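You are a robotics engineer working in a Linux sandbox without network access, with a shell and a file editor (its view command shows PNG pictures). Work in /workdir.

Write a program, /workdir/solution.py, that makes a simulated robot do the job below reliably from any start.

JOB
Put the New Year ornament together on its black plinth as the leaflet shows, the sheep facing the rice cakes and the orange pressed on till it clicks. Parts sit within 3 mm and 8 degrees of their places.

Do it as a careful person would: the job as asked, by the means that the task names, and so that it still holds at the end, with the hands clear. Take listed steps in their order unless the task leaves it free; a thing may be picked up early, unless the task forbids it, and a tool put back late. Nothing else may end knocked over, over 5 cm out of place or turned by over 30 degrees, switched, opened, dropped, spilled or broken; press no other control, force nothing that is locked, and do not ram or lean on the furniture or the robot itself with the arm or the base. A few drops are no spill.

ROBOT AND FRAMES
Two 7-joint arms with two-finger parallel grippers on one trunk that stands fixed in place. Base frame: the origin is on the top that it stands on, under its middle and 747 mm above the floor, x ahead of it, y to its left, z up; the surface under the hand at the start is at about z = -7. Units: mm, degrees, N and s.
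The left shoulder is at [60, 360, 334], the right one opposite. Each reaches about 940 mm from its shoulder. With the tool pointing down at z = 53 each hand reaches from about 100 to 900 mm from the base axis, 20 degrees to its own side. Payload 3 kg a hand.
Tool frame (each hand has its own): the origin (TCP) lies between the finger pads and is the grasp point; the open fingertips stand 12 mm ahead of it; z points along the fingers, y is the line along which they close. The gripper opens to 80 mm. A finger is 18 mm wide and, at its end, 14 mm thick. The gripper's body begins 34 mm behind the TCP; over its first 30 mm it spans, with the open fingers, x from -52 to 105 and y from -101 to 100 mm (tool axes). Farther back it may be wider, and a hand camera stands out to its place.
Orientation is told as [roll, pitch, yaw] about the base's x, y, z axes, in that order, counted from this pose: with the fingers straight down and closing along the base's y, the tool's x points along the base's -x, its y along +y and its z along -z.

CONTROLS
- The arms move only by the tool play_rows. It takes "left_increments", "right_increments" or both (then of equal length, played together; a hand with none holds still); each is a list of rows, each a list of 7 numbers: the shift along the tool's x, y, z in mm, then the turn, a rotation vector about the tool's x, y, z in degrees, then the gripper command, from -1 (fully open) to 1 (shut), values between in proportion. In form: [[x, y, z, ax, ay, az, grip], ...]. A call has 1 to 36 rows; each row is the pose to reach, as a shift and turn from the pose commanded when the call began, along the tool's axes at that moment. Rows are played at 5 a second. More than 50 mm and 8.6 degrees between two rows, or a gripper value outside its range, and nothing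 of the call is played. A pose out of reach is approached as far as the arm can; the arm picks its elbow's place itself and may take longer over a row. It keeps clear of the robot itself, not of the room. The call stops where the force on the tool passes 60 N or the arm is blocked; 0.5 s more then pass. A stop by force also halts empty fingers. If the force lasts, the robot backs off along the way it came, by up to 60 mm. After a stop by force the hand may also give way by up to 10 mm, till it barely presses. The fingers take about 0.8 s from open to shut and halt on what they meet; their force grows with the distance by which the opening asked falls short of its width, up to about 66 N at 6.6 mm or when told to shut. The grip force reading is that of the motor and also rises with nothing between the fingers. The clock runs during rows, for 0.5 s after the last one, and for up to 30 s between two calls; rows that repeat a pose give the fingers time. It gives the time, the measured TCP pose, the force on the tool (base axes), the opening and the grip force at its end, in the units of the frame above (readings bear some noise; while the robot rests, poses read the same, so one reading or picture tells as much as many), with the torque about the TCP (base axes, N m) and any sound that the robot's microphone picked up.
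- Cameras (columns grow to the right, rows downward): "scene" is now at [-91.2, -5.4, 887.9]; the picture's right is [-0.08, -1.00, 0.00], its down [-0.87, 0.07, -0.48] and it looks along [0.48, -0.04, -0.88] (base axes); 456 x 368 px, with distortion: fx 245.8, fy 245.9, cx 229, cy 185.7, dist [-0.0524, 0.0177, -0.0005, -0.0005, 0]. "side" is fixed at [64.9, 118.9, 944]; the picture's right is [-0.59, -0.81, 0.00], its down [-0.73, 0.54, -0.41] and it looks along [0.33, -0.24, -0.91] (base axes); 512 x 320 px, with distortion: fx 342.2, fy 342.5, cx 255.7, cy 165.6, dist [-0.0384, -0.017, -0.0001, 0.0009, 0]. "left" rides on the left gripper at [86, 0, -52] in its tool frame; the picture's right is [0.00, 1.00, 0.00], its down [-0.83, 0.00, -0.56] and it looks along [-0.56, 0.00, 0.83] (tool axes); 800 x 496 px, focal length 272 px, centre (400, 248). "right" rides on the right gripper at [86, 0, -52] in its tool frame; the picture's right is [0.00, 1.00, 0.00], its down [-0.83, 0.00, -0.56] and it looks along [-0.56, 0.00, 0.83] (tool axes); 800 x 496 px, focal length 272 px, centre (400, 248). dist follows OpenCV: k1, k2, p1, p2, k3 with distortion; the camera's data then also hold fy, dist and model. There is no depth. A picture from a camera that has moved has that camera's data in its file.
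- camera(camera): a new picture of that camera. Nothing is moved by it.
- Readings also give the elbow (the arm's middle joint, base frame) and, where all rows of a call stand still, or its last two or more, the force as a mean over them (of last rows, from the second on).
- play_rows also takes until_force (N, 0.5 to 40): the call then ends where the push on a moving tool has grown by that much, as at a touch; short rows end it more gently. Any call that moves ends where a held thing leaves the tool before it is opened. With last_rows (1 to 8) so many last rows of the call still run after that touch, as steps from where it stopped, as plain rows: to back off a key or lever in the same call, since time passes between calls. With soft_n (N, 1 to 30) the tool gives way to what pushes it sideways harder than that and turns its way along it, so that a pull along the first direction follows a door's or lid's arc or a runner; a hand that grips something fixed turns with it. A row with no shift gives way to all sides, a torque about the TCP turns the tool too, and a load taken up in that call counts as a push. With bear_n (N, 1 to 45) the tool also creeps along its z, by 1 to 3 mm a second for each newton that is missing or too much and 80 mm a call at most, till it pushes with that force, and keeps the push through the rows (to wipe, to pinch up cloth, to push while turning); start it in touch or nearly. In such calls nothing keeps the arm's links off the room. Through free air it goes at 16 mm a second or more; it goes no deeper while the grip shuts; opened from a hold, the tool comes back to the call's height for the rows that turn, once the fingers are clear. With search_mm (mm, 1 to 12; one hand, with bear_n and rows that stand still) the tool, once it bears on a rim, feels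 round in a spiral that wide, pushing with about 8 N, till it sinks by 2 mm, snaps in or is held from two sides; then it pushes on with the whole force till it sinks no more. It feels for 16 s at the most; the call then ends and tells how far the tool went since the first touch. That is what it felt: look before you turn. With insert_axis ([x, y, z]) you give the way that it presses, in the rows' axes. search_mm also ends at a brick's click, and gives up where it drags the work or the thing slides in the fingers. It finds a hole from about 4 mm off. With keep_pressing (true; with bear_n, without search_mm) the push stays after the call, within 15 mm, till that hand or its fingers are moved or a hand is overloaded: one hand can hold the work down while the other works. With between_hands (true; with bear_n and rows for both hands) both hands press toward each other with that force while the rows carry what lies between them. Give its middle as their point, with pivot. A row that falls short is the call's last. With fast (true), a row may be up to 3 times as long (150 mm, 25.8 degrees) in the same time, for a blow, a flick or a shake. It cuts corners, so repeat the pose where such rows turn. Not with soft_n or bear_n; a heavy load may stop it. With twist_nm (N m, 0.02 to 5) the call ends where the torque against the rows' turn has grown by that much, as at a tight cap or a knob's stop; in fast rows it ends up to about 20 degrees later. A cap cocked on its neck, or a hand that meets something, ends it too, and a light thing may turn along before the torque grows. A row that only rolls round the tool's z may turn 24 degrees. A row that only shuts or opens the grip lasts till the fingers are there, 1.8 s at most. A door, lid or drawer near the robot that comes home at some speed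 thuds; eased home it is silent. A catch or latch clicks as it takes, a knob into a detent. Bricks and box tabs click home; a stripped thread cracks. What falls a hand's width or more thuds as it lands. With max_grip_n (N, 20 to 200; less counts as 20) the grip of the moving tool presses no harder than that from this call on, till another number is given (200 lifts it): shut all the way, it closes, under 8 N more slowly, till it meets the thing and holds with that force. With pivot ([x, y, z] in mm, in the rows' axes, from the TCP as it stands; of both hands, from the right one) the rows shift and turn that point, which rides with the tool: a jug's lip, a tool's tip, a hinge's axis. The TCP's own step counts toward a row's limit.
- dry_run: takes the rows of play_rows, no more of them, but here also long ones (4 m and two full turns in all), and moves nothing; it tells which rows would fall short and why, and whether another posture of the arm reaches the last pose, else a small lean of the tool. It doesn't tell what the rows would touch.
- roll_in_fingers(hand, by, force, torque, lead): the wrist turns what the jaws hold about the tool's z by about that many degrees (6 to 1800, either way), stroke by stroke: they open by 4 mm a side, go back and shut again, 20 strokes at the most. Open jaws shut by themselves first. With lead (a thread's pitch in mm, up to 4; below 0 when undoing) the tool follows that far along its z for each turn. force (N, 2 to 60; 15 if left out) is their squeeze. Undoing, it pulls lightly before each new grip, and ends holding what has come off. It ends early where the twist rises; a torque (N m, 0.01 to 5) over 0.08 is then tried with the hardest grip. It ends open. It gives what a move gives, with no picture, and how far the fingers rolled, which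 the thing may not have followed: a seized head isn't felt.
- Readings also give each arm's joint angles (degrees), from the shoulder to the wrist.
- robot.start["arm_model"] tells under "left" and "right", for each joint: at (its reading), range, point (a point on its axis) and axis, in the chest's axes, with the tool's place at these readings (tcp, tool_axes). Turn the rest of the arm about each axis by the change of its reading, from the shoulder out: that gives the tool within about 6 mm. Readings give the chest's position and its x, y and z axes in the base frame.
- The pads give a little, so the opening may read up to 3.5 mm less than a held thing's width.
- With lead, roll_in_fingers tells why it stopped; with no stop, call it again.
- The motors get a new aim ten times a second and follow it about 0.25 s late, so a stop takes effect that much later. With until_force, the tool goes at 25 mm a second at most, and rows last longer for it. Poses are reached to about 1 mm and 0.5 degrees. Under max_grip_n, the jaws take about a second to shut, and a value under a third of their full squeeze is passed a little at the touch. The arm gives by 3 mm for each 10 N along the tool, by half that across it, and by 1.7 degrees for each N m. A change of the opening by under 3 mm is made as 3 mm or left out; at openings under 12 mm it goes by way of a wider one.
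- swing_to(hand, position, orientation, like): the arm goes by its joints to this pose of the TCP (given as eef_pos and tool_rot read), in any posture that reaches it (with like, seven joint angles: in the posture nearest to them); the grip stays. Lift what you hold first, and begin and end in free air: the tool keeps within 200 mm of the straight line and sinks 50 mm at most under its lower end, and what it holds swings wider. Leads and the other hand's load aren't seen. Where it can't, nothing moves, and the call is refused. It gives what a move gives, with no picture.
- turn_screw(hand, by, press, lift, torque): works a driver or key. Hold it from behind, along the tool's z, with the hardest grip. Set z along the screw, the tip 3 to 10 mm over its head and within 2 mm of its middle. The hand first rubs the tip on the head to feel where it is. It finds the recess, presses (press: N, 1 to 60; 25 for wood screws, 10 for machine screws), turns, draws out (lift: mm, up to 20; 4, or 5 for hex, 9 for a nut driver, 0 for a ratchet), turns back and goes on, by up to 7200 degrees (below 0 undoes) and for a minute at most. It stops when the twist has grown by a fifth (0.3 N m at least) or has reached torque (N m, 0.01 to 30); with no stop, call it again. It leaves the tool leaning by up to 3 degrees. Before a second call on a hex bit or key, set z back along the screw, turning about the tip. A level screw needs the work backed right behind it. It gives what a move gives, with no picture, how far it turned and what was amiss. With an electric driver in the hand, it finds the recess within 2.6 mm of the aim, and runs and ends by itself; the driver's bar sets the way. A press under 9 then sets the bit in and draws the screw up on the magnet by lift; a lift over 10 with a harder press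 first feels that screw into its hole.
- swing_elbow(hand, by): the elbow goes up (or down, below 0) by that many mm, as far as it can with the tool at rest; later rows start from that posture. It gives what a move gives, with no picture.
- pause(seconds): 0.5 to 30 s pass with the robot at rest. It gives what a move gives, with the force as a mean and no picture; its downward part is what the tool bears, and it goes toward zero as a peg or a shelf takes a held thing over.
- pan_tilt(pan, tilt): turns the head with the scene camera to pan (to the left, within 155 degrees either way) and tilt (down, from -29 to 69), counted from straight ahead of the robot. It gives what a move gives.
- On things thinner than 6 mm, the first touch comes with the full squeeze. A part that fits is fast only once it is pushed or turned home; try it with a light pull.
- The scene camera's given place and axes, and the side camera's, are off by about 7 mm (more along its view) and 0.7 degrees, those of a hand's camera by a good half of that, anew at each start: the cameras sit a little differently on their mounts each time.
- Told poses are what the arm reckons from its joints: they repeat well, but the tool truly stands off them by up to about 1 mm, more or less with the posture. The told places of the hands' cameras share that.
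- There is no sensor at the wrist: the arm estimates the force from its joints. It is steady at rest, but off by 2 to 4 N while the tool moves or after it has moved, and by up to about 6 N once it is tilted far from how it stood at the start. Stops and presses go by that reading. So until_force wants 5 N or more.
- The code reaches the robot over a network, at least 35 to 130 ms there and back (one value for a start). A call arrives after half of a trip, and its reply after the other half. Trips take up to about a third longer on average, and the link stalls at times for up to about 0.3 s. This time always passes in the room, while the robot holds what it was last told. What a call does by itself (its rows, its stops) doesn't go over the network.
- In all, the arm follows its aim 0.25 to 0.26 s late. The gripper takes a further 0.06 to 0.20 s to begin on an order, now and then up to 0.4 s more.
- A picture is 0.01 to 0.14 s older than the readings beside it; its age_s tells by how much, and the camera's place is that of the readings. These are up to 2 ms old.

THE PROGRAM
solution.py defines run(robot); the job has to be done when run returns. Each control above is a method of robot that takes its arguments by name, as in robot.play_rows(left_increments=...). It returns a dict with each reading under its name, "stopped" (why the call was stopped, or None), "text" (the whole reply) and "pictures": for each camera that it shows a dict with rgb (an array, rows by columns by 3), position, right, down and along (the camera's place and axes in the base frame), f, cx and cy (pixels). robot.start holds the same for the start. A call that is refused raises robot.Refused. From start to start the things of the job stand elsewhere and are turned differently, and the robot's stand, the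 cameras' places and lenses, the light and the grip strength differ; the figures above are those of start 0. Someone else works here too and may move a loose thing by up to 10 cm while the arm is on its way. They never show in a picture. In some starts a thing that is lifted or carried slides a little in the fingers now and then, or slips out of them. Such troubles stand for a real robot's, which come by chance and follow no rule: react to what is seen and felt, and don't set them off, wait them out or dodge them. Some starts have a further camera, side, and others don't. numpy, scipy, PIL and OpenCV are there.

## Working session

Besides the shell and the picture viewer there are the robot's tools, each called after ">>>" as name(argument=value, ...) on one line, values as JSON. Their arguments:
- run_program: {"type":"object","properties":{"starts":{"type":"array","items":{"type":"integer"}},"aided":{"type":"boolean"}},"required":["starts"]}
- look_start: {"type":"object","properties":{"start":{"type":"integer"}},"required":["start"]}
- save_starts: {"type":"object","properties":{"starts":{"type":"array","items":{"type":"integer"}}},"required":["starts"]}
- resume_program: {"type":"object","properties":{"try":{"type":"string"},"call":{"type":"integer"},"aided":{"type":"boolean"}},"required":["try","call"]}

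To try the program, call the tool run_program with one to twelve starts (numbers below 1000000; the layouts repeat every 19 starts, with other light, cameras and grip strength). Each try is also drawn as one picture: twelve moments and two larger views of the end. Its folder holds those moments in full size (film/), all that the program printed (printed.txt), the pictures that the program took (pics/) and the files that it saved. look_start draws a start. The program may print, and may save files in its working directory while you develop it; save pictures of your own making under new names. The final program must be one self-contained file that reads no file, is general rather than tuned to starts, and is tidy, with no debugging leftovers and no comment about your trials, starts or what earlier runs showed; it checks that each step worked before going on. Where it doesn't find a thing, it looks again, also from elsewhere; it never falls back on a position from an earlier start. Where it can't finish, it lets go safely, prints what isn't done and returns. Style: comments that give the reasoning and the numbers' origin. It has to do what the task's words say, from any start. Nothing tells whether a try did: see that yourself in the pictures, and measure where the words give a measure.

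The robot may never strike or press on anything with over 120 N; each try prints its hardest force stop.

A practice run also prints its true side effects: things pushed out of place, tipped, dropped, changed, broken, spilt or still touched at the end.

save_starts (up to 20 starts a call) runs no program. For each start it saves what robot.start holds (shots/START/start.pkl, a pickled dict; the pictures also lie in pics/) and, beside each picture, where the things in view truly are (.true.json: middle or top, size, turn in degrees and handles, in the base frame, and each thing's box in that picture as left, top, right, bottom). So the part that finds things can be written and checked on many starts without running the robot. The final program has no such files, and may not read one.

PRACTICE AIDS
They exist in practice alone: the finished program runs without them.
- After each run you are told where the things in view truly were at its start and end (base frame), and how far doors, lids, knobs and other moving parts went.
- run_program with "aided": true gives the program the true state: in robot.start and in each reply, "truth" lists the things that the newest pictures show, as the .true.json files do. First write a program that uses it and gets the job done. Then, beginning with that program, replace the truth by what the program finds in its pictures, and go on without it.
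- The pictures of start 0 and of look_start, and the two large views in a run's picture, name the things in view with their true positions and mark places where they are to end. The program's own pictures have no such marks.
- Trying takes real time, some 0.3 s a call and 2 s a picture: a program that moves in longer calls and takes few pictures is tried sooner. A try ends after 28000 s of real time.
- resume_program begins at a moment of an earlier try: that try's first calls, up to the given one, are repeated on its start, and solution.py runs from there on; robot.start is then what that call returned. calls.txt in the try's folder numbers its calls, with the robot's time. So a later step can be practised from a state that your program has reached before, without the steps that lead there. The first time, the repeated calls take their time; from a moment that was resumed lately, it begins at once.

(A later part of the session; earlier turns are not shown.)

```bash
cd /workdir && cat src/30_arm.py
```

```text
# ---------------------------------------------------------------- the arms

SIDE = {'left': 1, 'right': -1}
OPEN = 80.0
SPARE, RELEASE = 14.0, 10.0  # the jaws are this much wider than a part as they come, and as they go
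ROW_MM, ROW_DEGREES = 40.0, 8.0  # a little under the limits of play_rows

# The hand in the tool frame, from the robot's description and from pictures taken by the other hand.
HAND = Shape([
    ('white', np.vstack([box(19, 100, (-34, -35)), box(23, 104, (-45, -46)), box(32, 104, (-95, -128))])),
    ('black', box((-53, -25), 17, (-84, -43))),  # the small box opposite the camera
    ('black', np.array([[x, y, z] for x, z in ((73, -62), (96, -46), (116, -70), (95, -88), (30, -102), (30, -86))
                        for y in (-15, 15)])),  # the camera on its stalk
    ('white', lathe([(46, -105), (46, -200)], sides=12)),  # the last link
    ('white', box(28, (0, 92), (-160, -112)))])  # and the buttons on it
CAMERA, SIGHT = np.array([86., 0, -52]), np.array([-0.56, 0, 0.83])  # where its camera sits and looks
# One finger, with its pad's face at y = 0.
FINGER = Shape([('black', box(9, (0, 14), (-7, 12))),
                ('white', np.vstack([box(9.5, (5, 14.5), (-6, -7)), box(11, (4, 26.5), (-22, -35))]))])
# The arms' bases with their plates, and the head's pole, as seen in the pictures.
TRUNK = Shape([('white', lathe([(92, 0), (75, 420)], (60, y), 12)) for y in (360, -360)]
              + [('dark', box((-60, 162), (y - 97, y + 97), (-5, 8))) for y in (360, -360)]
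              + [('dark', lathe([(60, 0), (40, 600)], (-20, 0), 12))])

# The left arm while it waits, turned out to its side: shoulder and upper arm, as far as the robot's guard keeps off them.
WAITING = Shape([('white', lathe([(85, -160), (85, 160)], sides=12)[:, [2, 0, 1]] + (60, 360, 334)),
                 ('white', np.vstack([lathe([(85, 334)], (60, 360), 12), lathe([(125, 620), (100, 730)], (60, 240), 12)]))])


def finger_frames(gap):
    return [frame((0, gap / 2, 0)), frame((0, -gap / 2, 0), (0, 0, 180))]


def fingertips(pose, gap):
    """The height of the fingers' lowest corner."""
    return min(carry(pose @ finger, FINGER.corners)[:, 2].min() for finger in finger_frames(gap))


def tool_pose(position, yaw=0.0, lean=(0, 0, 0)):
    """The tool pointing down, turned by yaw and then leant by a level rotation vector."""
    return frame(position, lean) @ spin(yaw) @ DOWN


def unfold(pose):
    """The inverse of tool_pose, as one vector: position, yaw, lean."""
    lean = turn_between(-UP, pose[:3, 2])
    return np.r_[pose[:3, 3], heading(frame(turn=-lean) @ pose @ DOWN), lean]


def line(start, goal, extra_turn=0, step=ROW_MM, bow=0.0):
    """Poses from start to goal, a row apart. Lean and yaw change apart, so the hand never leans more
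    than at one of the ends; extra_turn (+-360) takes the yaw the long way round, and bow bends the
    middle of the way forward."""
    a = unfold(start)
    change = unfold(goal) - a
    change[3] = wrap(change[3]) + extra_turn
    rows = int(max((norm(change[:3]) + 3 * bow) / step, (abs(change[3]) + norm(change[4:])) / ROW_DEGREES)) + 1
    shares = np.arange(1, rows + 1) / rows
    steps = a + np.outer(shares, change)
    steps[:, 0] += bow * np.sin(np.pi * shares)
    poses = np.tile(np.eye(4), (rows, 1, 1))
    turns = Rotation.from_rotvec(steps[:, 4:], degrees=True) * Rotation.from_euler('z', steps[:, 3], degrees=True)
    poses[:, :3, :3], poses[:, :3, 3] = turns.as_matrix() @ DOWN[:3, :3], steps[:, :3]
    return list(poses)


class Kinematics:
    """One arm's joints, from robot.start['arm_model']."""

    def __init__(self, start, side):
        model, chest = start['arm_model'][side], np.eye(4)
        chest[:3, :3], chest[:3, 3] = np.transpose(start['chest axes']), start['chest position']
        self.rest, self.limits = np.array(model['at']), np.array(model['range']).T
        self.points = carry(chest, model['point'])
        self.axes = np.array(model['axis']) @ chest[:3, :3].T
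        self.axes /= norm(self.axes, axis=1)[:, None]
        self.cross = np.cross(np.eye(3), self.axes[:, None])
        tool = frame(model['tcp'])
        tool[:3, :3] = Rotation.from_matrix(np.transpose(model['tool_axes'])).as_matrix()
        self.tool = chest @ tool

    def forward(self, joints):
        """The tool's pose, and a point on each joint's axis and its direction."""
        a = np.radians(joints - self.rest)[:, None, None]
        moves = np.tile(np.eye(4), (7, 1, 1))
        moves[:, :3, :3] += np.sin(a) * self.cross + (1 - np.cos(a)) * self.cross @ self.cross
        moves[:, :3, 3] = self.points - np.einsum('kij,kj->ki', moves[:, :3, :3], self.points)
        for k in range(1, 7):
            moves[k] = moves[k - 1] @ moves[k]
        points = np.einsum('kij,kj->ki', moves[:, :3, :3], self.points) + moves[:, :3, 3]
        return moves[6] @ self.tool, points, np.einsum('kij,kj->ki', moves[:, :3, :3], self.axes)

    def follow(self, joints, poses, margin):
        """The joint angles along a path, or None where they near a limit or the wrist would flip.
        Like the robot's own controller it takes the smallest joint step each time."""
        track, joints = [], np.array(joints, float)
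        low = np.minimum(self.limits[0] + margin, joints - 0.5)
        high = np.maximum(self.limits[1] - margin, joints + 0.5)
        for goal in poses:
            before = joints.copy()
            for _ in range(3):
                pose, points, axes = self.forward(joints)
                miss = goal[:3, :3] @ pose[:3, :3].T
                error = np.r_[(goal[:3, 3] - pose[:3, 3]) / 1000, (miss - miss.T)[[2, 0, 1], [1, 2, 0]] / 2]
                if norm(error) < 1e-3:
                    break
                jacobian = np.vstack([np.cross(axes, pose[:3, 3] - points).T / 1000, axes.T])
                joints = joints + np.degrees(jacobian.T @ np.linalg.solve(jacobian @ jacobian.T + 1e-6 * np.eye(6), error))
            if np.abs(joints - before).max() > 28 - margin or (joints < low).any() or (joints > high).any():
                return None
            track.append(joints)
        return track

    def balls(self, joints):
        """Centres and radii of balls that cover the links from the elbow to the wrist."""
        tool, points, axes = self.forward(joints)
        elbow, wrist, across = points[3], points[5], axes[5]
        along = axes[4] * np.sign(axes[4] @ (wrist - elbow))
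        motor = points[6] - 115 * tool[:3, 2]
        centres = [elbow, wrist - 300 * along, wrist - 210 * along, wrist, motor]
        centres += [wrist - back * along + side * across for back in (0, 70, 140) for side in (-78, 78)]
        return np.array(centres), np.array([115, 70, 70, 62, 62, 55, 55, 42, 42, 42, 42])


class Room:
    """What the arm has to keep clear of: the table's plane and points on everything else."""

    def __init__(self, table, clouds):
        self.table, self.things = table, cKDTree(np.vstack([np.zeros((0, 3)), *clouds]))
        self.points = np.asfortranarray(np.vstack([TRUNK.cloud, *clouds]), np.float32)

    def near(self, pose, middle, half):
        """The points in a box that rides with a pose, in that pose's frame."""
        back = inv(pose @ frame(middle)).astype(np.float32)
        local = back[:3, :3] @ self.points.T + back[:3, 3:]
        return local[:, (np.abs(local) < np.float32(half)[:, None]).all(0)].T + middle

    def hand_clearance(self, pose, gap, floor=-np.inf):
        """Distances of the hand's body and of its fingers from the room; for the fingers, from what is over that floor."""
        near = self.near(pose, (30, 0, -95), (115, 135, 135))
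        body = HAND.distance(near[near[:, 2] < -8]).min(initial=carry(pose, HAND.corners)[:, 2].min() - self.table)
        x, y, z = near.T
        near = near[(np.abs(x) < 35) & (np.abs(y) < gap / 2 + 50) & (z > -55) & (near @ pose[2, :3] + pose[2, 3] > floor + 2)]
        fingers = min(FINGER.distance(near * (1, side, 1) - (0, gap / 2, 0)).min(initial=np.inf) for side in (1, -1))
        return body, min(fingers, fingertips(pose, gap) - self.table) if floor < self.table - 9 else fingers

    def part_clearance(self, pose, shape):
        near = self.near(pose, shape.middle, np.ptp(shape.corners, axis=0) / 2 + 25)
        return shape.distance(near).min(initial=carry(pose, shape.corners)[:, 2].min() - self.table)

    def arm_clearance(self, arm, joints, tool):
        """Distance of an arm's links from the room, and of its hand too from the other arm.
        The balls are roomy and the robot guards itself, so they may reach 30 mm into the robot."""
        centres, radii = arm.model.balls(joints)
        things = np.minimum(self.things.query(centres, distance_upper_bound=200)[0], centres[:, 2] - self.table)
        mirror = (1, -SIDE[arm.side], 1)
        robot = np.minimum(TRUNK.distance(centres), WAITING.distance(centres * mirror)) + 30
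        return min((np.minimum(things, robot) - radii).min(), WAITING.distance(carry(tool, HAND.cloud[::23]) * mirror).min())


class Trouble(Exception):
    """A step didn't go as meant; it is tried again from how things are then."""


class Slip(Trouble):
    """A part has left the fingers."""


class Arm:
    """One arm and its hand: where they are, and the calls that move them."""

    def __init__(self, robot, side):
        self.robot, self.side, self.model = robot, side, Kinematics(robot.start, side)
        self.shoulder = self.model.points[1]
        self.opening = OPEN
        self.held = None  # a Thing, with its pose in the tool's frame as last seen
        self.taken = None  # and that pose as the fingers took it, or as it lay after a slide
        self.width = 0.0  # the gap at which they took it
        self.clicked = False
        self.mount_error = np.eye(4)  # how its camera truly sits, counted from its told pose
        self.note(robot.start)

    def note(self, reply):
        self.reply = reply
        self.pose = frame(reply[self.side + '_eef_pos'])
        self.pose[:3, :3] = Rotation.from_euler('xyz', reply[self.side + '_tool_rot'], degrees=True).as_matrix()
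        self.pose = self.pose @ DOWN
        self.joints = np.array(reply[self.side + '_joint angles'])
        self.gap = reply[self.side + '_finger_gap']
        self.clicked |= bool(re.search('heard:.*(snap|click)', reply.get('text') or ''))
        if self.held and (self.gap < 0.45 * self.width or 'left the tool' in (reply['stopped'] or '')):
            name, self.held = self.held.name, None
            self.grip(self.width + RELEASE)  # or they would shut on the peg, and lift the plinth by it
            raise Slip(f'the {name} slipped out of the fingers')

    def rows(self, poses):
        """Rows count from the measured pose, so that each call makes up for what the last fell short.
        Their rotation vectors keep growing past half a turn, so that the way round stays the same."""
        rows, turn = [], np.zeros(3)
        for step in inv(self.pose) @ np.array(poses):
            short = turn_of(step)
            turn = min((short, short - 360 * short / max(norm(short), 1e-9)), key=lambda option: norm(option - turn))
            rows.append([*step[:3, 3].tolist(), *turn.tolist(), 1 - 2 * self.opening / OPEN])
        return {self.side + '_increments': rows}

    def gets_along(self, legs):
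        """The robot's own word on whether the arm can follow a path without meeting itself."""
        stride = sum(map(len, legs)) // (36 - len(legs)) + 1
        poses = [pose for leg in legs for pose in leg[::-stride][::-1]]
        return not poses or 'would fall short' not in self.robot.dry_run(**self.rows(poses))['text']

    def play(self, poses, **options):
        """One call; returns why it stopped early, or None."""
        self.note(self.robot.play_rows(**self.rows(poses), **options))
        return self.reply['stopped']

    def travel(self, *legs):
        """Go through free air, halting after each leg so that no corner is cut."""
        for leg in legs:
            for k in range(0, len(leg), 20):  # 20 rows turn by less than half a turn
                end, stopped = leg[k:k + 20][-1], self.play(leg[k:k + 20])
                if not stopped and 3 < apart(self.pose, end)[0] < 20:  # the arm springs back after a push
                    stopped = self.play(line(self.pose, end))
                way, turn = apart(self.pose, end)
                if stopped or way > 8 or turn > 4:
                    raise Trouble(f'the {self.side} arm did not get through ({stopped or "out of reach"})')

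    def move(self, goal, step=ROW_MM):
        self.travel(line(self.pose, goal, step=step))

    def place(self, goal):
        """A move ends up to 1 mm off, and the sockets have half that for play; so make up for it."""
        for _ in range(3):
            self.move(goal, 10)
            if apart(self.pose, goal)[0] < 0.3:
                break

    def feel(self, goal, force=8.0, step=2.0):
        """Go straight to the goal, or till the hand meets something; returns how far it fell short.
        A stop comes 0.25 s late, which at 2 mm a row adds some 8 N."""
        self.play(line(self.pose, goal, step=max(step, apart(self.pose, goal)[0] / 35))[:36], until_force=force)
        return apart(self.pose, goal)[0]

    def search(self, width):
        """Bear down and feel round for the opening."""
        self.play([self.pose] * 2, bear_n=10, search_mm=width, insert_axis=(-self.pose[2, :3]).tolist())

    def grip(self, opening):
        self.opening = min(opening, OPEN)
        self.play([self.pose] * 2)

    def look(self):
        return View(self.robot.camera(camera=self.side)['pictures'][self.side], self)

    def posture(self, bearing, yaw=0.0, elbow=0.0):
        """Joints that hold the hand about 400 mm up, well over the leaflet, pointing down with this yaw
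        and at this bearing from the shoulder."""
        mirror = -SIDE[self.side]
        return np.array([mirror * (bearing - elbow * 0.8), -30, mirror * elbow, 137, 0, 73, mirror * (bearing - yaw)], float)

    def swing(self, joints):
        pose = self.model.forward(joints)[0]
        angles = Rotation.from_matrix((pose @ DOWN)[:3, :3]).as_euler('xyz', degrees=True)
        self.note(self.robot.swing_to(hand=self.side, position=pose[:3, 3].tolist(), orientation=angles.tolist(),
                                      like=joints.tolist()))
```

```bash
cd /workdir && sed -n 1,300p src/60_job.py
```

```text
# ---------------------------------------------------------------- the job

HIGH = 365.0  # a swing that begins this high stays over the leaflet
BLIND = 185.0  # and at this height the hand is over any part, seen or not
PARKED = 90.0  # the bearing, to its own side, of an arm that waits
ENTERED = 3.5  # a part that is this far below a socket's rim is past its chamfer
# Where a part that met a rim is tried next. It is least sure along the tool's x, which the camera looks along.
MISSES = [(0, 0, 0), (1.2, 0, 0), (-1.2, 0, 0), (0, 1.2, 0), (0, -1.2, 0), (2.5, 0, 0), (-2.5, 0, 0)]
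TRIES = 14  # looks, detours and tries for one step


class Job:
    def __init__(self, robot):
        self.robot, self.scene = robot, Scene()
        self.arms = [Arm(robot, side) for side in SIDE]
        self.busy = None  # the arm that is over the table
        self.tried = []  # the hands' poses at the grips that were tried in this step
        self.unsure = False  # whether something has gone wrong since the last look round
        self.clicked, self.presses = False, 0  # whether the orange has clicked, and how often it was pushed from above

    # ---- getting about

    def rise(self, arm):
        """Take the hand up from among the things, and upright if there is room for that."""
        if arm.pose[2, 3] > HIGH - 10:
            return
        planner, (x, y, _) = Planner(self.scene, leeway=1.5), arm.pose[:3, 3] - arm.shoulder
        bearing, out = np.clip(np.degrees(np.arctan2(y, x)), -50, 50), np.clip(np.hypot(x, y), 380, 560)
        above = raised(arm.pose, HIGH - arm.pose[2, 3])
        spot = (*(arm.shoulder + carry(spin(bearing), (out, 0, 0)))[:2], HIGH)
        goals = [tool_pose(spot, unfold(above)[3] + turn) for turn in (0, 45, -45)] + [frame(spot - above[:3, 3]) @ above]
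        for goal in goals:
            way = planner.route(arm, arm.joints, arm.pose, goal, arm.gap, arm.held)
            if way and arm.gets_along(way[0]):
                return arm.travel(*way[0])
        # Hemmed in: straight up as far as the robot lets it, and once it is over everything, away from the robot.
        arm.play(line(arm.pose, above))
        if BLIND < arm.pose[2, 3] < HIGH - 10:
            arm.play(line(arm.pose, frame((330 - arm.pose[0, 3], -arm.pose[1, 3] / 2, 0)) @ arm.pose))
            arm.play(line(arm.pose, raised(arm.pose, HIGH - arm.pose[2, 3])))

    def park(self):
        if self.busy:
            self.rise(self.busy)
            self.busy.swing(self.busy.posture(PARKED * SIDE[self.busy.side]))
            self.busy = None

    def employ(self, arm, joints):
        """Bring that arm over the table, with the other out of its way."""
        self.rise(arm) if self.busy is arm else self.park()
        self.busy = arm
        arm.swing(joints)

    def way_to(self, arm, goal, lowest=0.0):
        """The legs of a way to that pose, or None. An empty hand may first swing to a fresh posture."""
        planner = Planner(self.scene)
        for joints in [None] * (self.busy is arm) + ([] if arm.held else list(planner.postures(arm, goal))):
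            if joints is not None:
                if not planner.route(arm, joints, arm.model.forward(joints)[0], goal, OPEN, None, lowest):
                    continue
                self.employ(arm, joints)
            way = planner.route(arm, arm.joints, arm.pose, goal, OPEN, arm.held, lowest)
            if way and arm.gets_along(way[0]):
                return way[0]

    def approach(self, arm, legs):
        """Follow a route, making sure before the way down that nothing there has been moved."""
        arm.travel(*legs[:2])
        view, held = arm.look(), arm.held
        if held and self.watch_held(arm, view) and norm(arm.held.middle - held.middle) > 15:
            raise Trouble(f'the {held.name} has slid in the fingers')
        for thing in self.recheck([view]):
            raise Trouble(f'the {thing.name} has been moved')
        arm.travel(legs[2])

    # ---- looking

    def look_at(self, arm, target, distance, yaw=0.0, pitch=34.0):
        """A picture of the target, from farther off if need be, or None where the arm can't get there.
        At this pitch the camera looks straight down."""
        pose = spin(yaw) @ frame(turn=(0, pitch, 0)) @ DOWN
        for way in distance, distance + 100:
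            pose[:3, 3] = np.array((*target[:2], self.scene.table + 20)) - pose[:3, :3] @ (CAMERA + way * SIGHT)
            legs = self.way_to(arm, pose, BLIND)
            if legs:
                arm.travel(legs[0])
                arm.opening = arm.opening if arm.held else OPEN
                arm.travel(*legs[1:])
                return arm.look()

    def sweep(self, arm, places, distance):
        """Pictures from over these places, which are told for the left arm and mirrored for the right."""
        views = [self.look_at(arm, (x, y * SIDE[arm.side]), distance) for x, y in places]
        return [view for view in views if view]

    def handiest(self, place):
        return min(self.arms, key=lambda arm: stretch_cost(arm, tool_pose((*place[:2], 200))) - 0.3 * (arm is self.busy))

    def calibrate(self, arm, views):
        """Measure the plinth from several sides, which also gives the kit's size, the table's height and how
        this hand's camera sits. Gives the pictures and the plinth, with the kit's size in its pose."""
        scene = self.scene
        score, plinth = scene.find('plinth', scene.chart(views, ((340, 0), (240, 340)), 4))
        scene.plinth = plinth
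        for turn, pitch, distance in (0, 34, 270), (-85, 0, 230), (0, 0, 230), (85, 0, 230):
            views = views + [self.look_at(arm, plinth.middle, distance, turn - 45 * SIDE[arm.side], pitch)]
        views = [view for view in views if view]
        plinth = Thing('plinth', Shape(MODELS['plinth']), plinth.pose @ np.diag([scene.scale] * 3 + [1]))
        slack, tries = (10, 10, 6, 0.1, 0.1, 5), []
        for depth in 0, -6, 6:  # the camera's place along its view is the least sure
            arm.mount_error = frame((0, 0, depth))
            rough = fit(plinth, views[:-3], slack, (8, 6, 4, 3, 2, 2), calibrate=0.02)
            fine = fit(rough, views, slack, (14, 10, 7, 5, 3, 2, 2, 1.5), calibrate=0.02)
            tries.append((min(support(fine, [view])[0] for view in views[-4:]), fine, arm.mount_error))
            if tries[-1][0] > 0.4:
                break
        score, plinth, arm.mount_error = max(tries, key=lambda t: t[0])
        if score < DOUBTED or len(views) < 4:
            raise Trouble('the plinth is not where it was first seen')
        return views, plinth

    def survey(self):
        """Find the leaflet, the plinth and the parts."""
        scene, measured, overview = self.scene, [], []
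        for arm in self.arms:
            arm.move(raised(arm.pose, max(0, HIGH - arm.pose[2, 3])))
        for arm in self.arms:
            arm.swing(arm.posture(PARKED * SIDE[arm.side]))
        for arm in self.arms:
            for attempt in range(4):
                arm.mount_error = np.eye(4)
                views = self.sweep(arm, [(370 - 30 * attempt, 200), (370 - 30 * attempt, -30)], 400)
                scene.leaflet = scene.leaflet or scene.find('leaflet', scene.chart(views, ((450, 0), (350, 450)), 6), (-150, -30))[1]
                try:
                    measured.append(self.calibrate(arm, views))
                    break
                except Trouble:
                    if attempt == 3:
                        raise
            overview += self.sweep(arm, [(340, 30), (400, 200), (400, 380)], 300)
        # Both hands have to agree on the kit's size and on the table.
        scene.resize(np.mean([norm(plinth.pose[:3, 0]) for _, plinth in measured]))
        scene.table = np.mean([plinth.pose[2, 3] for _, plinth in measured])
        for views, plinth in measured:
            plinth = Thing('plinth', scene.shapes['plinth'], frame((*plinth.pose[:2, 3], scene.table)) @ spin(heading(plinth.pose)))
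            pose = fit(plinth, views, (3, 3, 0.01, 0.1, 0.1, 2), (3, 2, 1.5), pivot=frame(plinth.pose[:3, 3]), calibrate=1e-6).pose
            scene.plinth = plinth.at(frame((*pose[:2, 3], scene.table)) @ spin(heading(pose)))
        scene.leaflet = scene.settle(scene.grounded(scene.leaflet), overview, [])[1]
        scene.find_missing(overview)
        if scene.missing():
            self.search_table(0)

    def search_table(self, attempt):
        """Look all over the table for missing parts, from other places at each attempt."""
        places = [(x + 25 * (attempt % 3), y + 40 * (attempt % 4)) for x, y in ((260, -20), (400, 0), (440, 180), (400, 380))]
        views = [view for arm in sorted(self.arms, key=lambda arm: arm is not self.busy) for view in self.sweep(arm, places, 280)]
        self.recheck(views)
        self.scene.find_missing(views)

    def look_round(self):
        """After a mishap: see what has changed round the hand, and find again what is missing there."""
        scene, arm = self.scene, self.busy or self.arms[0]
        near = arm.pose[:2, 3]
        attitude = (unfold(arm.pose)[3], 10) if arm.held else (0, 34)  # what is held isn't swung about
        arm = arm if arm.held else self.handiest(near)
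        views = [self.look_at(arm, near + shift, 300, *attitude) for shift in ((0, 60), (0, -60), (-50, 0))]
        views = [view for view in views if view]
        self.recheck(views)
        if views and not arm.held:
            scene.find_missing(views, (near, (230, 230)))
        self.unsure = bool(arm.held) and len(scene.missing()) > 1  # that has to wait till the hand is empty

    def recheck(self, views):
        """Follow the plinth if it has been moved, and forget what the pictures show to be gone from its place."""
        scene, gone = self.scene, []
        for thing in [scene.plinth] + scene.trays + scene.loose:
            others = scene.others(thing)
            seeing = [view for view in views if view.shows(view.project(thing.middle), 15) and norm(view.pose[:3, 3] - thing.middle) < 400]
            score, shown = support(thing, seeing, others)
            if shown > 60 and score < DOUBTED:
                score, seen = scene.pin_down(thing, seeing, others)
                if score > SURE:
                    scene.move_plinth(seen.pose) if thing is scene.plinth else setattr(thing, 'pose', seen.pose)
                elif score < FOUND:
                    gone.append(thing)
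        if scene.plinth in gone:
            score, plinth = scene.find('plinth', scene.chart(views, (scene.plinth.middle[:2], (240, 240)), 4))
            if score > FOUND:
                scene.move_plinth(plinth.pose)
        scene.trays = [tray for tray in scene.trays if tray not in gone]
        scene.loose = [part for part in scene.loose if part not in gone]
        return gone

    def watch_held(self, arm, view, felt=()):
        """Measure how the part sits in the fingers; it may have slid down between the pads, or turned there.
        Among many guesses one may fit by chance, so a slide has to fit clearly better, unless it was felt too."""
        others, part, view.held = self.scene.others(), arm.held, []
        down = -arm.pose[2, :3] * (1, 0, 1)

        def fitted(ways, turns, slack, reach, along=down):
            guesses = [part.at(arm.pose @ frame(np.multiply(along, way), turn) @ arm.taken) for way in ways for turn in turns]
            return best_fit(guesses, [view], slack, reach, others, arm.pose)

        straight, snug, loose = [(0, 0, 0)], (0.8, 0.7, 0.7, 0.7, 1, 1.5), (1, 0.7, 2, 1.5, 1.5, 1.5)
        hold = carry(arm.pose @ arm.taken, part.shape.corners)[:, 2].max() - fingertips(arm.pose, arm.gap)
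        score, seen = fitted([0], straight, snug, 5)
        slides = [(0.02, fitted(felt, straight, loose, 6))] if felt else []
        slides.append((0.1, fitted(np.arange(3, np.clip(hold, 4, 36), 4), straight, loose, 6)))
        if part.name in ('bamboo', 'orange') or hold < 12:  # the pads don't square these
            slides.append((CLEARLY, fitted([0], [(tilt, 0, 0) for tilt in (-4, 4, -11, 11)], (0.8, 0.7, 0.7, 3, 1, 1.5), 5)))
        if part.name == 'screen' and felt:  # it is seen edge on, so a fit hardly moves it lengthwise
            slides.append((CLEARLY, fitted((-4.5, -3, -1.5, 1.5, 3, 4.5), straight, snug, 5, (1, 0, 0))))
        if score < SURE:
            slides.append((0.15, fitted((0, 5, 11), [(0, turn, 0) for turn in (-10, 10, -22, 22)], (3, 0.7, 3, 1, 6, 2), 8)))
        shown = support(seen, [view], others)[1]
        for gain, (slid_score, slid) in slides:
            # A guess that hides much of its outline behind the fingers has proved so much less.
            slid_score = DOUBTED + (slid_score - DOUBTED) * min(1, 1.3 * support(slid, [view], others)[1] / (shown + 1))
            if slid_score > max(score + gain, FOUND):
                score, seen, arm.taken = slid_score, slid, inv(arm.pose) @ slid.pose
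        arm.held, view.held = seen.at(inv(arm.pose) @ seen.pose), [seen]
        return score

    def watch_plinth(self, view, step):
        """Measure the plinth, which is light and may have been nudged. The fit may tilt it a little to take up
        the camera's errors, so it is levelled again about the place where the step's part enters."""
        scene = self.scene
        score, plinth = scene.pin_down(scene.grounded(scene.plinth), [view], scene.others(scene.plinth), 8)
        if score > FOUND:
            entry = (step.seat + step.depth * UP) * scene.scale
            scene.move_plinth(frame(carry(plinth.pose, entry)) @ spin(heading(plinth.pose)) @ frame(-entry))
        return score

    def misfit(self, step, view):
        """How that step's part stands off its seat in a picture, or None if it isn't seen there."""
        scene, part = self.scene, self.scene.placed[step]
        self.watch_plinth(view, step)
        leans, yaws = (0, -3.5, 3.5) if step.name in RACKS else [0], (0, -15, 15, -30, 30) if step.name == 'bamboo' else [0]
        guesses = [part.at(part.pose @ frame(turn=(lean, 0, yaw))) for lean in leans for yaw in yaws]
        score, seen = best_fit(guesses, [view], (0.7, 0.7, 2, 3, 3, 12), 5, scene.others(part), part.pose, CHANCE)
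        twisted = step.name == 'bamboo' and scene.best_twin(seen, [view], scene.others(part))[0] > score + CLEARLY
        return inv(part.pose) @ seen.pose if score > FOUND and not twisted else None

    def sits(self, step, view):
        """Whether the picture shows that step's part well within the job's 3 mm and 8 degrees of its seat."""
        error = self.misfit(step, view)
        if error is None:
            return False
        turn = angle_between(error[:3, 2], UP) if step.name in ROUND else norm(turn_of(error))
        return norm(error[:3, 3]) < 2.4 and turn < 6

    def front_view(self, turn):
        """A picture of the ornament, taken that many degrees round from its front."""
        plinth = self.scene.plinth
        return self.look_at(self.handiest(plinth.middle), plinth.middle, 250, heading(plinth.pose) + 90 + turn, 0)

    def verify(self, step, views):
        """Make sure that a part sits in its place, looking from other sides while that is in doubt.
        If it doesn't, it counts as loose again: on its socket's rim, or somewhere yet to be found."""
        scene, views = self.scene, list(views)
        if any(self.sits(step, view) for view in views):
            return
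        for view in filter(None, map(self.front_view, (0, 60, -60))):
            self.recheck([view])
            views.append(view)
            if self.sits(step, view):
                return
        part = scene.placed.pop(step)
        guesses = [part.at(part.pose @ frame((0, 0, height), turn)) for height in np.arange(0, step.depth + 4, 6)
                   for turn in ((0, 0, 0), (15, 0, 0), (-15, 0, 0), (0, 15, 0), (0, -15, 0))]
        score, seen = best_fit(guesses, views[-3:], (4, 4, 4, 8, 8, 12), 8, scene.others())
        if score > FOUND:
            scene.loose.append(seen)
        raise Trouble(f'the {step.name} does not sit in its place')

    # ---- handling

    def fetch(self, part, goals, depth):
        """Take a part in a grip that gets it to one of the goals; False if there is no such grip."""
        for pick in itertools.islice(Planner(self.scene, part).picks(self.arms, part, goals, depth, self.tried), 8):
            self.employ(pick.arm, pick.joints)
            if pick.arm.gets_along(pick.legs + pick.rest):
                self.tried.append((pick.arm, pick.tool))
                part.pose = pick.tool @ inv(pick.grip.pose)  # a round part's yaw is whatever suits the grip
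                self.take(part, pick)
                return True
        return False

    def take(self, part, pick):
        """Grip a part and lift it."""
        scene, arm, grip = self.scene, pick.arm, pick.grip
        arm.opening = min(grip.width + SPARE, OPEN)
        self.approach(arm, pick.legs)
        scene.loose.remove(part)  # whatever goes wrong from here on, it has to be found anew
        views = []
        for way in 30, 25:
            views.append(arm.look())
            score, seen = scene.pin_down(part, views, scene.others(), 4)
```

```bash
cd /workdir && sed -n 301,600p src/60_job.py
```

```text
            if min(score, support(seen, views[-1:], scene.others())[0] + 0.1) < FOUND or norm(seen.middle - part.middle) > 8:
                raise Trouble(f'the {part.name} is not where it was')
            if scene.best_twin(seen, views, scene.others())[0] > score + CLEARLY:
                raise Trouble(f'the {part.name} is turned another way than it seemed')
            tool = seen.pose @ grip.pose
            arm.move(backed(tool, way), 20)
        if arm.feel(tool, step=3) < 3:
            arm.grip(0)
        if arm.opening or abs(arm.gap + 1.5 - grip.width) > 3.5:  # the pads give by up to 3 mm
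            self.let_go(arm)
            raise Trouble(f'the fingers did not get round the {part.name}')
        # The pads centre the part and square it; what the hand is off in their plane remains.
        error = inv(arm.pose) @ tool
        arm.taken = frame(error[:3, 3] * (1, 0, 1), turn_of(error) * (0, 1, 0)) @ inv(grip.pose)
        arm.held, arm.width = part.at(arm.taken), arm.gap
        arm.move(scene.lifted(arm.pose, part), 8)
        self.watch_held(arm, arm.look())
        if apart(inv(arm.held.pose), grip.pose)[0] > (10 if part.name == 'screen' else 4.5):  # too little hold is left
            if self.set_down(arm, seen.pose, (arm.pose @ arm.held.pose - seen.pose)[2, 3] - 6):
                raise Trouble(f'the {part.name} slid in the fingers as it was lifted')

    def let_go(self, arm):
        arm.held = None
        arm.grip(arm.opening or arm.gap + 1 + RELEASE)
        arm.move(backed(arm.pose, HOVER), 15)

    def bring(self, arm, goals, depth):
        """Carry the held part to over one of the goals, by way of another posture if need be.
        Gives that goal, or None if there is no way in this grip."""
        planner, grip = Planner(self.scene, leeway=1.5), Grip(inv(arm.held.pose), arm.gap + 1, 0)
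        options = planner.placings(arm, arm.held, grip, goals, depth)
        for joints in [None] + [joints for _, goal in options[:2] for joints in planner.postures(arm, goal @ grip.pose)]:
            if joints is not None:
                if not any(planner.carries(arm, joints, arm.model.forward(joints)[0], arm.held, grip, options, depth)):
                    continue
                self.employ(arm, joints)
            for goal, legs, rest in planner.carries(arm, arm.joints, arm.pose, arm.held, grip, options, depth):
                if arm.gets_along(legs + rest):
                    self.approach(arm, legs)
                    return goal

    def aim(self, arm, step, goal):
        """Line the held part up just over its socket, with both in one picture so that the camera's errors
        cancel. Gives the goal as it is seen now, or None if the way has to be planned anew."""
        scene = self.scene
        offset, planned = inv(scene.seat(step)) @ goal, goal @ inv(arm.held.pose)
        for closer in True, False:
            view = arm.look()
            self.watch_held(arm, view)
            if self.watch_plinth(view, step) < DOUBTED:
                raise Trouble('the plinth is not where it was')
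            goal = scene.seat(step) @ offset
            tool = goal @ inv(arm.held.pose)
            way, turn = apart(tool, planned)
            if way > 8 or turn > 4:
                return None
            if closer:
                arm.feel(raised(tool, step.depth * scene.scale + 6), step=4)
        return goal

    def lower(self, arm, goal, depth):
        """Let the held part down into a socket that deep; True if it went in. Where it meets the rim, a round part
        is rubbed about on it. That would turn any other in the fingers, so those are tried a little to each side."""
        name, start = arm.held.name, arm.pose

        def short():
            return (arm.pose @ arm.held.pose - goal)[2, 3]

        for miss in carry(spin(unfold(start)[3]), MISSES[:1] if name in ROUND else MISSES):
            tool = frame(miss) @ goal @ inv(arm.held.pose)
            if apart(tool, start)[1] > 5:  # it has turned in the fingers, and the hand may not have room to follow
                break
            arm.place(raised(tool, np.clip(depth + 2, short() - 6, short())))
            arm.feel(raised(tool, -1.5))
            if short() > 2.5:  # it may have slid down in the fingers, and so be at the bottom or on the rim
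                self.watch_held(arm, arm.look(), [way for way in (short(), short() - depth) if way > 2.5])
            if name in ROUND and short() > depth - ENTERED:
                arm.search(4)
            if 2 < short() < depth - ENTERED:  # it is in, but rubs
                arm.feel(raised(arm.pose, -short() - 3), 18)
            if short() < (4 if name in RACKS else depth - ENTERED):  # a board that is barely in would topple
                return True
            arm.move(raised(arm.pose, max(depth - short(), 0) + 4), 5)
        return False

    def press(self, arm, forces):
        """Push down with each of these forces till the orange clicks; the stop comes some 8 N late."""
        for force in forces:
            if not arm.clicked:
                arm.feel(raised(arm.pose, -5 - 0.4 * force), force)  # the arm gives by 0.3 mm a newton
        self.clicked = arm.clicked

    def reach_over(self, step, height, yaws, gap):
        """Bring an empty hand over a part that is in its place, and make sure that it still is. Gives the arm and
        a pose at that height on the part where there is room for the hand with that gap."""
        part = self.scene.placed[step]
        planner, stances = Planner(self.scene, part), [tool_pose((0, 0, height), yaw) for yaw in yaws]
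        options = [(planner.stance_cost(part.pose @ stance, gap, part) + stretch_cost(arm, part.pose @ stance), arm, stance)
                   for arm in self.arms for stance in stances]
        for _, arm, stance in sorted((option for option in options if option[0] < np.inf), key=lambda option: option[0]):
            legs = self.way_to(arm, raised(part.pose @ stance, 50))
            if legs:
                self.approach(arm, legs)
                if self.sits(step, arm.look()):
                    return arm, part.pose @ stance
                self.verify(step, [])
        raise Trouble(f'no hand gets over the {step.name}')

    def press_from_above(self, step):
        """The click takes up to 42 N, which is more than a grip passes on; so push with the shut fingertips."""
        arm, tool = self.reach_over(step, self.scene.shapes[step.name].corners[:, 2].max() + 12, range(0, 360, 30), 0)
        arm.clicked = False
        arm.grip(0)
        arm.place(raised(tool, 8))
        arm.feel(raised(tool, -4))
        self.press(arm, (25, 40, 40))
        arm.move(raised(arm.pose, HOVER), 15)
        arm.grip(OPEN)
        self.verify(step, [arm.look()])

    def straighten(self, step):
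        """A jolt tips the screen against the side of its slot, which takes its middle 4 mm off. A pinch rights it."""
        arm, tool = self.reach_over(step, 106 * self.scene.scale, (0, 180), 34)
        arm.grip(34)
        if arm.feel(tool, step=3) < 3:
            arm.place(tool)
            arm.grip(0)
        self.let_go(arm)

    def insert(self, arm, step):
        """Put the held part into its socket or on the peg and let go; or set it down if that fails in this grip."""
        scene, part, depth = self.scene, arm.held, step.depth * self.scene.scale
        arm.clicked = False
        for _ in range(3):
            goal = self.bring(arm, scene.goals(step), depth)
            if goal is None:
                break
            try:
                goal = self.aim(arm, step, goal)
                if goal is None or not self.lower(arm, goal, depth):
                    continue
                if step.name == 'orange':
                    self.press(arm, [22])
            except Slip as slip:  # from right over its place, it may well have dropped into it
                print(slip)
            scene.placed[step] = part.at(scene.seat(step))
            self.let_go(arm)
            return self.verify(step, [arm.look()])
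        known = list(scene.loose)
        self.put_down(arm, scene.seat(step))
        scene.loose = [other for other in scene.loose if other in known]  # it may have been seen wrongly
        raise Trouble(f'the {step.name} would not go in from this grip')

    def set_down(self, arm, goal, depth):
        """Lower the held part to a resting place right under it and let go; False if something is in the way."""
        scene, part = self.scene, arm.held.at(goal)
        arm.feel(raised(goal @ inv(arm.held.pose), depth + 6), step=4)
        if not self.lower(arm, goal, depth):
            return False
        self.let_go(arm)
        score, seen = scene.pin_down(part, [arm.look()], scene.others())
        if score > FOUND and goal[2, 2] > 0.95:
            scene.loose.append(seen)
        else:  # it may have rolled or toppled
            self.unsure = True
        return True

    def put_down(self, arm, seat, goals=None):
        """Carry the held part to one of the goals and set it down, or else wherever this grip allows."""
        scene, depth = self.scene, RACK_DEPTH * self.scene.scale
        anywhere = Planner(scene).waypoints(arm.held.at(arm.pose @ arm.held.pose), seat)
        for goals in itertools.chain([goals] if goals else [], anywhere):
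            goal = self.bring(arm, goals, depth)
            if goal is not None:
                view = arm.look()
                self.watch_held(arm, view)
                for tray in scene.trays:
                    if tray.name == arm.held.name + ' tray':  # a rack has to be hit to a millimetre
                        seen = scene.grounded(scene.pin_down(tray, [view], scene.others(tray), 4)[1])
                        goal, tray.pose = seen.pose @ inv(tray.pose) @ goal, seen.pose
                if self.set_down(arm, goal, depth):
                    return
        raise Trouble(f'there is no place to set the {arm.held.name} down')

    # ---- the steps

    def is_done(self, step):
        return step in self.scene.placed and (step.name != 'orange' or self.clicked or self.presses >= 3)

    def advance(self, step, attempt):
        """Do the next thing that a step needs: find its part, make it fit to be taken, put it in, or press it home."""
        scene, arm, seat = self.scene, self.busy, self.scene.seat(step)
        if step in scene.placed:
            self.presses += 1
            return self.press_from_above(step)
        if arm and arm.held:
            return self.insert(arm, step) if arm.held.name == step.name else self.put_down(arm, seat)
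        parts = [part for part in scene.loose if part.name == step.name]
        for part in parts:
            if self.fetch(part, scene.goals(step), step.depth * scene.scale):
                return self.insert(self.busy, step)
        for part in parts:
            for other, goals in Planner(scene, part).detours(self.arms, part, step):
                if self.fetch(other, goals, RACK_DEPTH * scene.scale):
                    return self.put_down(self.busy, seat, goals)
        scene.loose = [part for part in scene.loose if part not in parts]  # they may have been seen wrongly
        self.search_table(attempt)

    def do(self, step):
        """One step of the leaflet, taken up again from how things are after any mishap."""
        self.tried = []
        for attempt in range(TRIES):
            try:
                if self.unsure:
                    self.look_round()
                self.advance(step, attempt)
            except (Trouble, self.robot.Refused) as trouble:
                print(f'{step.name}: {trouble}')
                self.unsure = True
            if self.is_done(step):
                return
        raise Trouble(f'the {step.name} could not be put in its place')

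    def inspect(self):
        """See that no later step has upset an earlier one; True if all is well. The clicked orange holds the cakes."""
        views = [view for view in map(self.front_view, (35, -35)) if view]
        self.recheck(views)
        for step in STEPS:
            if step.name not in ROUND:
                self.verify(step, views)
        errors = [error for error in (self.misfit(STEPS[0], view) for view in views) if error is not None]
        if errors and min(angle_between(error[:3, 2], UP) for error in errors) > 2:
            self.straighten(STEPS[0])
            return False
        return True

    def assemble(self):
        self.survey()
        for _ in range(5):
            for step in STEPS:
                if not self.is_done(step):
                    self.do(step)
            try:
                if self.inspect():
                    return
            except (Trouble, self.robot.Refused) as trouble:
                print(f'Inspection: {trouble}')
                self.unsure = True
        raise Trouble('the ornament did not pass the inspection')

    def finish(self):
        """Leave with empty hands, clear of the work."""
        arm = self.busy
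        try:
            if arm and arm.held:
                self.put_down(arm, self.scene.plinth.pose)
        except Trouble:
            if arm.held:
                arm.feel(raised(arm.pose, self.scene.table - arm.pose[2, 3]))
                self.let_go(arm)
        self.park()


def run(robot):
    job, faults = Job(robot), []
    for stage in job.assemble, job.finish:
        try:
            stage()
        except Exception as error:  # whatever it was, the hands have to let go safely
            faults.append(str(error))
    faults += [f'the {step.name} is not in its place' for step in STEPS if step not in job.scene.placed]
    if not job.clicked:
        faults.append('the orange was not heard to click')
    print('Not done: ' + '; '.join(faults) if faults else 'The ornament is together.')
```

```bash
cd /workdir && cat src/45_scene.py
```

```text
# ---------------------------------------------------------------- what is where

SURE, FOUND, DOUBTED = 0.5, 0.3, 0.2  # a thing in its place has a support of 0.4 to 0.8, a mere guess of about 0.1
CHANCE, CLEARLY = 0.04, 0.06  # by chance, a wrong fit may be better than the right one by the first, hardly by the second
WHOLE_TABLE = (370, 0), (290, 640)  # middle and half size of the part of the table that the arms work on


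def turned(name, pose):
    """The poses that look like this one."""
    return np.array([pose @ spin(a) for a in (range(0, 360, 15) if name in ROUND else [0])])


def likelihood(found):
    """For comparing fits: parts mostly stand upright, so another rest has to fit a little better."""
    score, thing = found
    return score + 0.03 * (thing.pose[2, 2] > 0.95)


class Scene:
    """The table and the things on it, as last seen."""

    def __init__(self):
        self.table = -5.0  # the middle of its range, until it is measured
        self.leaflet = self.plinth = None
        self.trays, self.loose = [], []
        self.placed = {}  # the part of each step that is done
        self.resize(0.965)

    def resize(self, scale):
        self.scale = scale
        self.shapes = {name: Shape(model, 1 if name in ('leaflet', 'easel') else scale) for name, model in MODELS.items()}

    def new(self, name, turn=(0, 0, 0), floor=0.0):
        """A thing turned like that, with its lowest point that far over the table."""
        shape, pose = self.shapes[name], frame(turn=turn)
        return Thing(name, shape, raised(pose, self.table + floor - carry(pose, shape.corners)[:, 2].min()))

    def others(self, *things):
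        return [t for t in (self.plinth, *self.trays, *self.loose, *self.placed.values()) if t and t not in things]

    def seat(self, step):
        return self.plinth.pose @ frame(np.multiply(step.seat, self.scale))

    def goals(self, step):
        """The poses in which a part may be let go at its seat, each with a cost."""
        seat = self.seat(step)
        goals = [(0, pose) for pose in turned(step.name, seat)]
        if step.name == 'sheep':
            # The bamboo behind it is in the way of an upright hand. Tipped forward on its front edge by up
            # to 14 degrees, the sheep's base still fits its shallow socket, and falls back into it.
            edge = frame((0, -10.7 * self.scale, 0))
            goals += [(1 + tip / 10, seat @ frame((0, 0.5, 0)) @ edge @ frame(turn=(tip, 0, 0)) @ inv(edge)) for tip in (8, 11, 14)]
        return goals

    def lifted(self, tool, part):
        """Where the hand goes with a part that it has just gripped: out of any rack or socket, or off the peg."""
        on_peg = norm(carry(inv(self.plinth.pose), part.middle)[:2] - np.multiply((0, -12), self.scale)) < 10
        return raised(tool, 65 if on_peg else 30)

    def missing(self):
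        """The names of the parts whose places aren't known."""
        wanted = collections.Counter(step.name for step in STEPS)
        return list((wanted - collections.Counter(part.name for part in self.others())).elements())

    def move_plinth(self, pose):
        for part in self.placed.values():
            part.pose = pose @ inv(self.plinth.pose) @ part.pose
        self.plinth.pose = pose

    def grounded(self, thing):
        """The thing let down on to the table or, if it is a part, on to what is under most of its middle."""
        eye = np.array((*thing.middle[:2], self.table + 1000))
        rays = np.array(list(itertools.product((-9, 0, 9), (-9, 0, 9), [-1000])), float)
        bases = [t for t in self.others() if t not in self.loose] if thing.name in RESTS else []
        drop = np.percentile(np.min([base.cast(eye, rays)[0] for base in bases] + [np.ones(9)], 0), 75)
        return thing.at(raised(thing.pose, eye[2] - 1000 * drop - thing.bottom))

    def settle(self, thing, views, others, off=6.0):
        """Fit a resting thing that is up to off mm out; gives its support and the thing."""
        views = sorted((v for v in views if v.shows(v.project(thing.middle), -thing.shape.radius)),
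                       key=lambda v: norm(v.pose[:3, 3] - thing.middle))[:4]
        if not views:
            return 0, thing
        axis = thing.pose[:3, 2]
        rolls = thing.name in ('bamboo', *ROUND) and abs(axis[2]) < 0.3
        tilt = 0.3 if abs(axis[2]) > 0.99 else 4
        pivot, roll = frame(thing.middle) @ spin(np.degrees(np.arctan2(axis[1], axis[0]))), 30 if rolls else tilt
        if thing.name in RACKS and axis[2] > 0.99:  # a board may lean in its rack
            pivot, roll = thing.pose, 2
        slack = off, off, 0.6, roll, tilt, 12 * min(1, 50 / thing.shape.radius)
        reach = np.clip(off * views[0].focal / norm(views[0].pose[:3, 3] - thing.middle), 3, 14)
        return best_fit([thing], views, slack, reach, others, pivot)

    def pin_down(self, thing, views, others, off=6.0):
        """Like settle. But an edge may be taken for its neighbour, so a poor fit is begun again from all round."""
        fits = [self.settle(thing, views, others, min(off, 4))]
        if fits[0][0] < SURE:
            fits += [self.settle(thing.at(frame(carry(spin(a), (off, 0, 0))) @ thing.pose), views, others, 0.75 * off)
                     for a in range(0, 360, 60)]
        return best_of(fits, CHANCE)

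    def best_twin(self, thing, views, others):
        """Like settle, for the best of the poses that the thing may have been mistaken for and its own."""
        poses = [thing.pose @ twin for twin in [np.eye(4), *TWINS.get(thing.name, [])]]
        return max((self.settle(thing.at(pose), views, others, 3) for pose in poses), key=likelihood)

    def chart(self, views, area=WHOLE_TABLE, step=3.0, blind=()):
        """A map of that part of the table, leaving out the leaflet, which has pictures of all the parts."""
        return Map(views, (*area[0], self.table), np.array(area[1]), step, [t for t in (self.leaflet, *blind) if t])

    def find(self, name, chart, yaws=(-180, 180), floor=0.0):
        """The likeliest place on the chart for one more thing of that name, lying any way, and its support."""
        others, finds = [o for o in self.others() if not o.name == name == 'plinth'], []
        taken = [o.middle for o in others if (o.name in RESTS) == (name in RESTS)]
        solids = [self.plinth] if name in RESTS else []
        for turn in RESTS.get(name, [(0, 0, 0)]):
            thing = self.new(name, turn, floor)
            step = min(30, np.degrees(1.5 * chart.step / np.abs(thing.shape.corners[:, :2]).max()))
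            turns = np.zeros(1) if name in ROUND and turn[1] % 180 == 0 else np.arange(*yaws, step)
            guesses = [t for t in map(self.grounded, chart.search(thing, turns, 14))
                       if all(norm(t.middle - middle) > 18 for middle in taken) and all(t.distance(o) > -7 for o in solids)]
            fits = [self.settle(t, chart.views, others, 2 * chart.step) for t in guesses[:5 if finds else 10]]
            if fits:
                best = best_of(fits)[1]
                best = self.pin_down(self.grounded(best), chart.views, others, 1.5 * chart.step)[1]
                finds.append(self.best_twin(best, chart.views, others))
                if finds[-1][0] > SURE and name not in ROUND:  # those look much the same either way up
                    break
        return max(finds, key=likelihood, default=(0, None))

    def find_tray(self, chart):
        """Add a tray, turned so that its rack fits, and the screen or the sign if it stands in that rack."""
        score, tray = self.find('tray', chart, (0, 180))
        if score < DOUBTED:
            return
        options = []
        for name, turn in itertools.product(RACKS, (0, 90, 180, 270)):
            if all(other.name != name + ' tray' for other in self.trays):
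                whole = Thing(name + ' tray', self.shapes[name + ' tray'], tray.pose @ spin(turn))
                whole = self.settle(whole, chart.views, self.others(), 4)[1]
                score, part = self.settle(self.racked(whole), chart.views, self.others() + [whole], 2)
                options.append((score + 2 * support(whole, chart.views, self.others() + [part])[0], score, whole, part))
        _, score, whole, part = max(options, key=lambda option: option[0])
        self.trays.append(self.grounded(self.pin_down(self.grounded(whole), chart.views, self.others() + [part], 3)[1]))
        if score > DOUBTED and part.name in self.missing():
            self.loose.append(part)

    def racked(self, tray):
        name = tray.name.split()[0]
        return Thing(name, self.shapes[name], tray.pose @ frame(np.multiply(RACKS[name], self.scale)))

    def find_missing(self, views, area=WHOLE_TABLE):
        """Look in the pictures for whatever has no known place. The plinth's colours are much like the
        parts', so it comes last."""
        chart = self.chart(views, area, blind=[self.plinth, *self.placed.values()])
        for _ in range(2 - len(self.trays)):
            self.find_tray(chart)
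        for name in self.missing():
            for score, part in self.candidates(name, chart):
                if score > FOUND:
                    self.loose.append(part)
                    break

    def candidates(self, name, chart):
        """Places for a part with their supports: in its rack, anywhere on the chart, and close by or on the plinth."""
        for tray in self.trays:
            if tray.name == name + ' tray':
                yield self.pin_down(self.racked(tray), chart.views, self.others(), 2)
        yield self.find(name, chart, floor=FLOOR / 2)
        chart = self.chart(chart.views, (self.plinth.middle[:2], (190, 190)))
        score, part = best_of([self.find(name, chart, floor=floor) for floor in (0, SLAB, STAND)])
        yield score - 0.08, part
```

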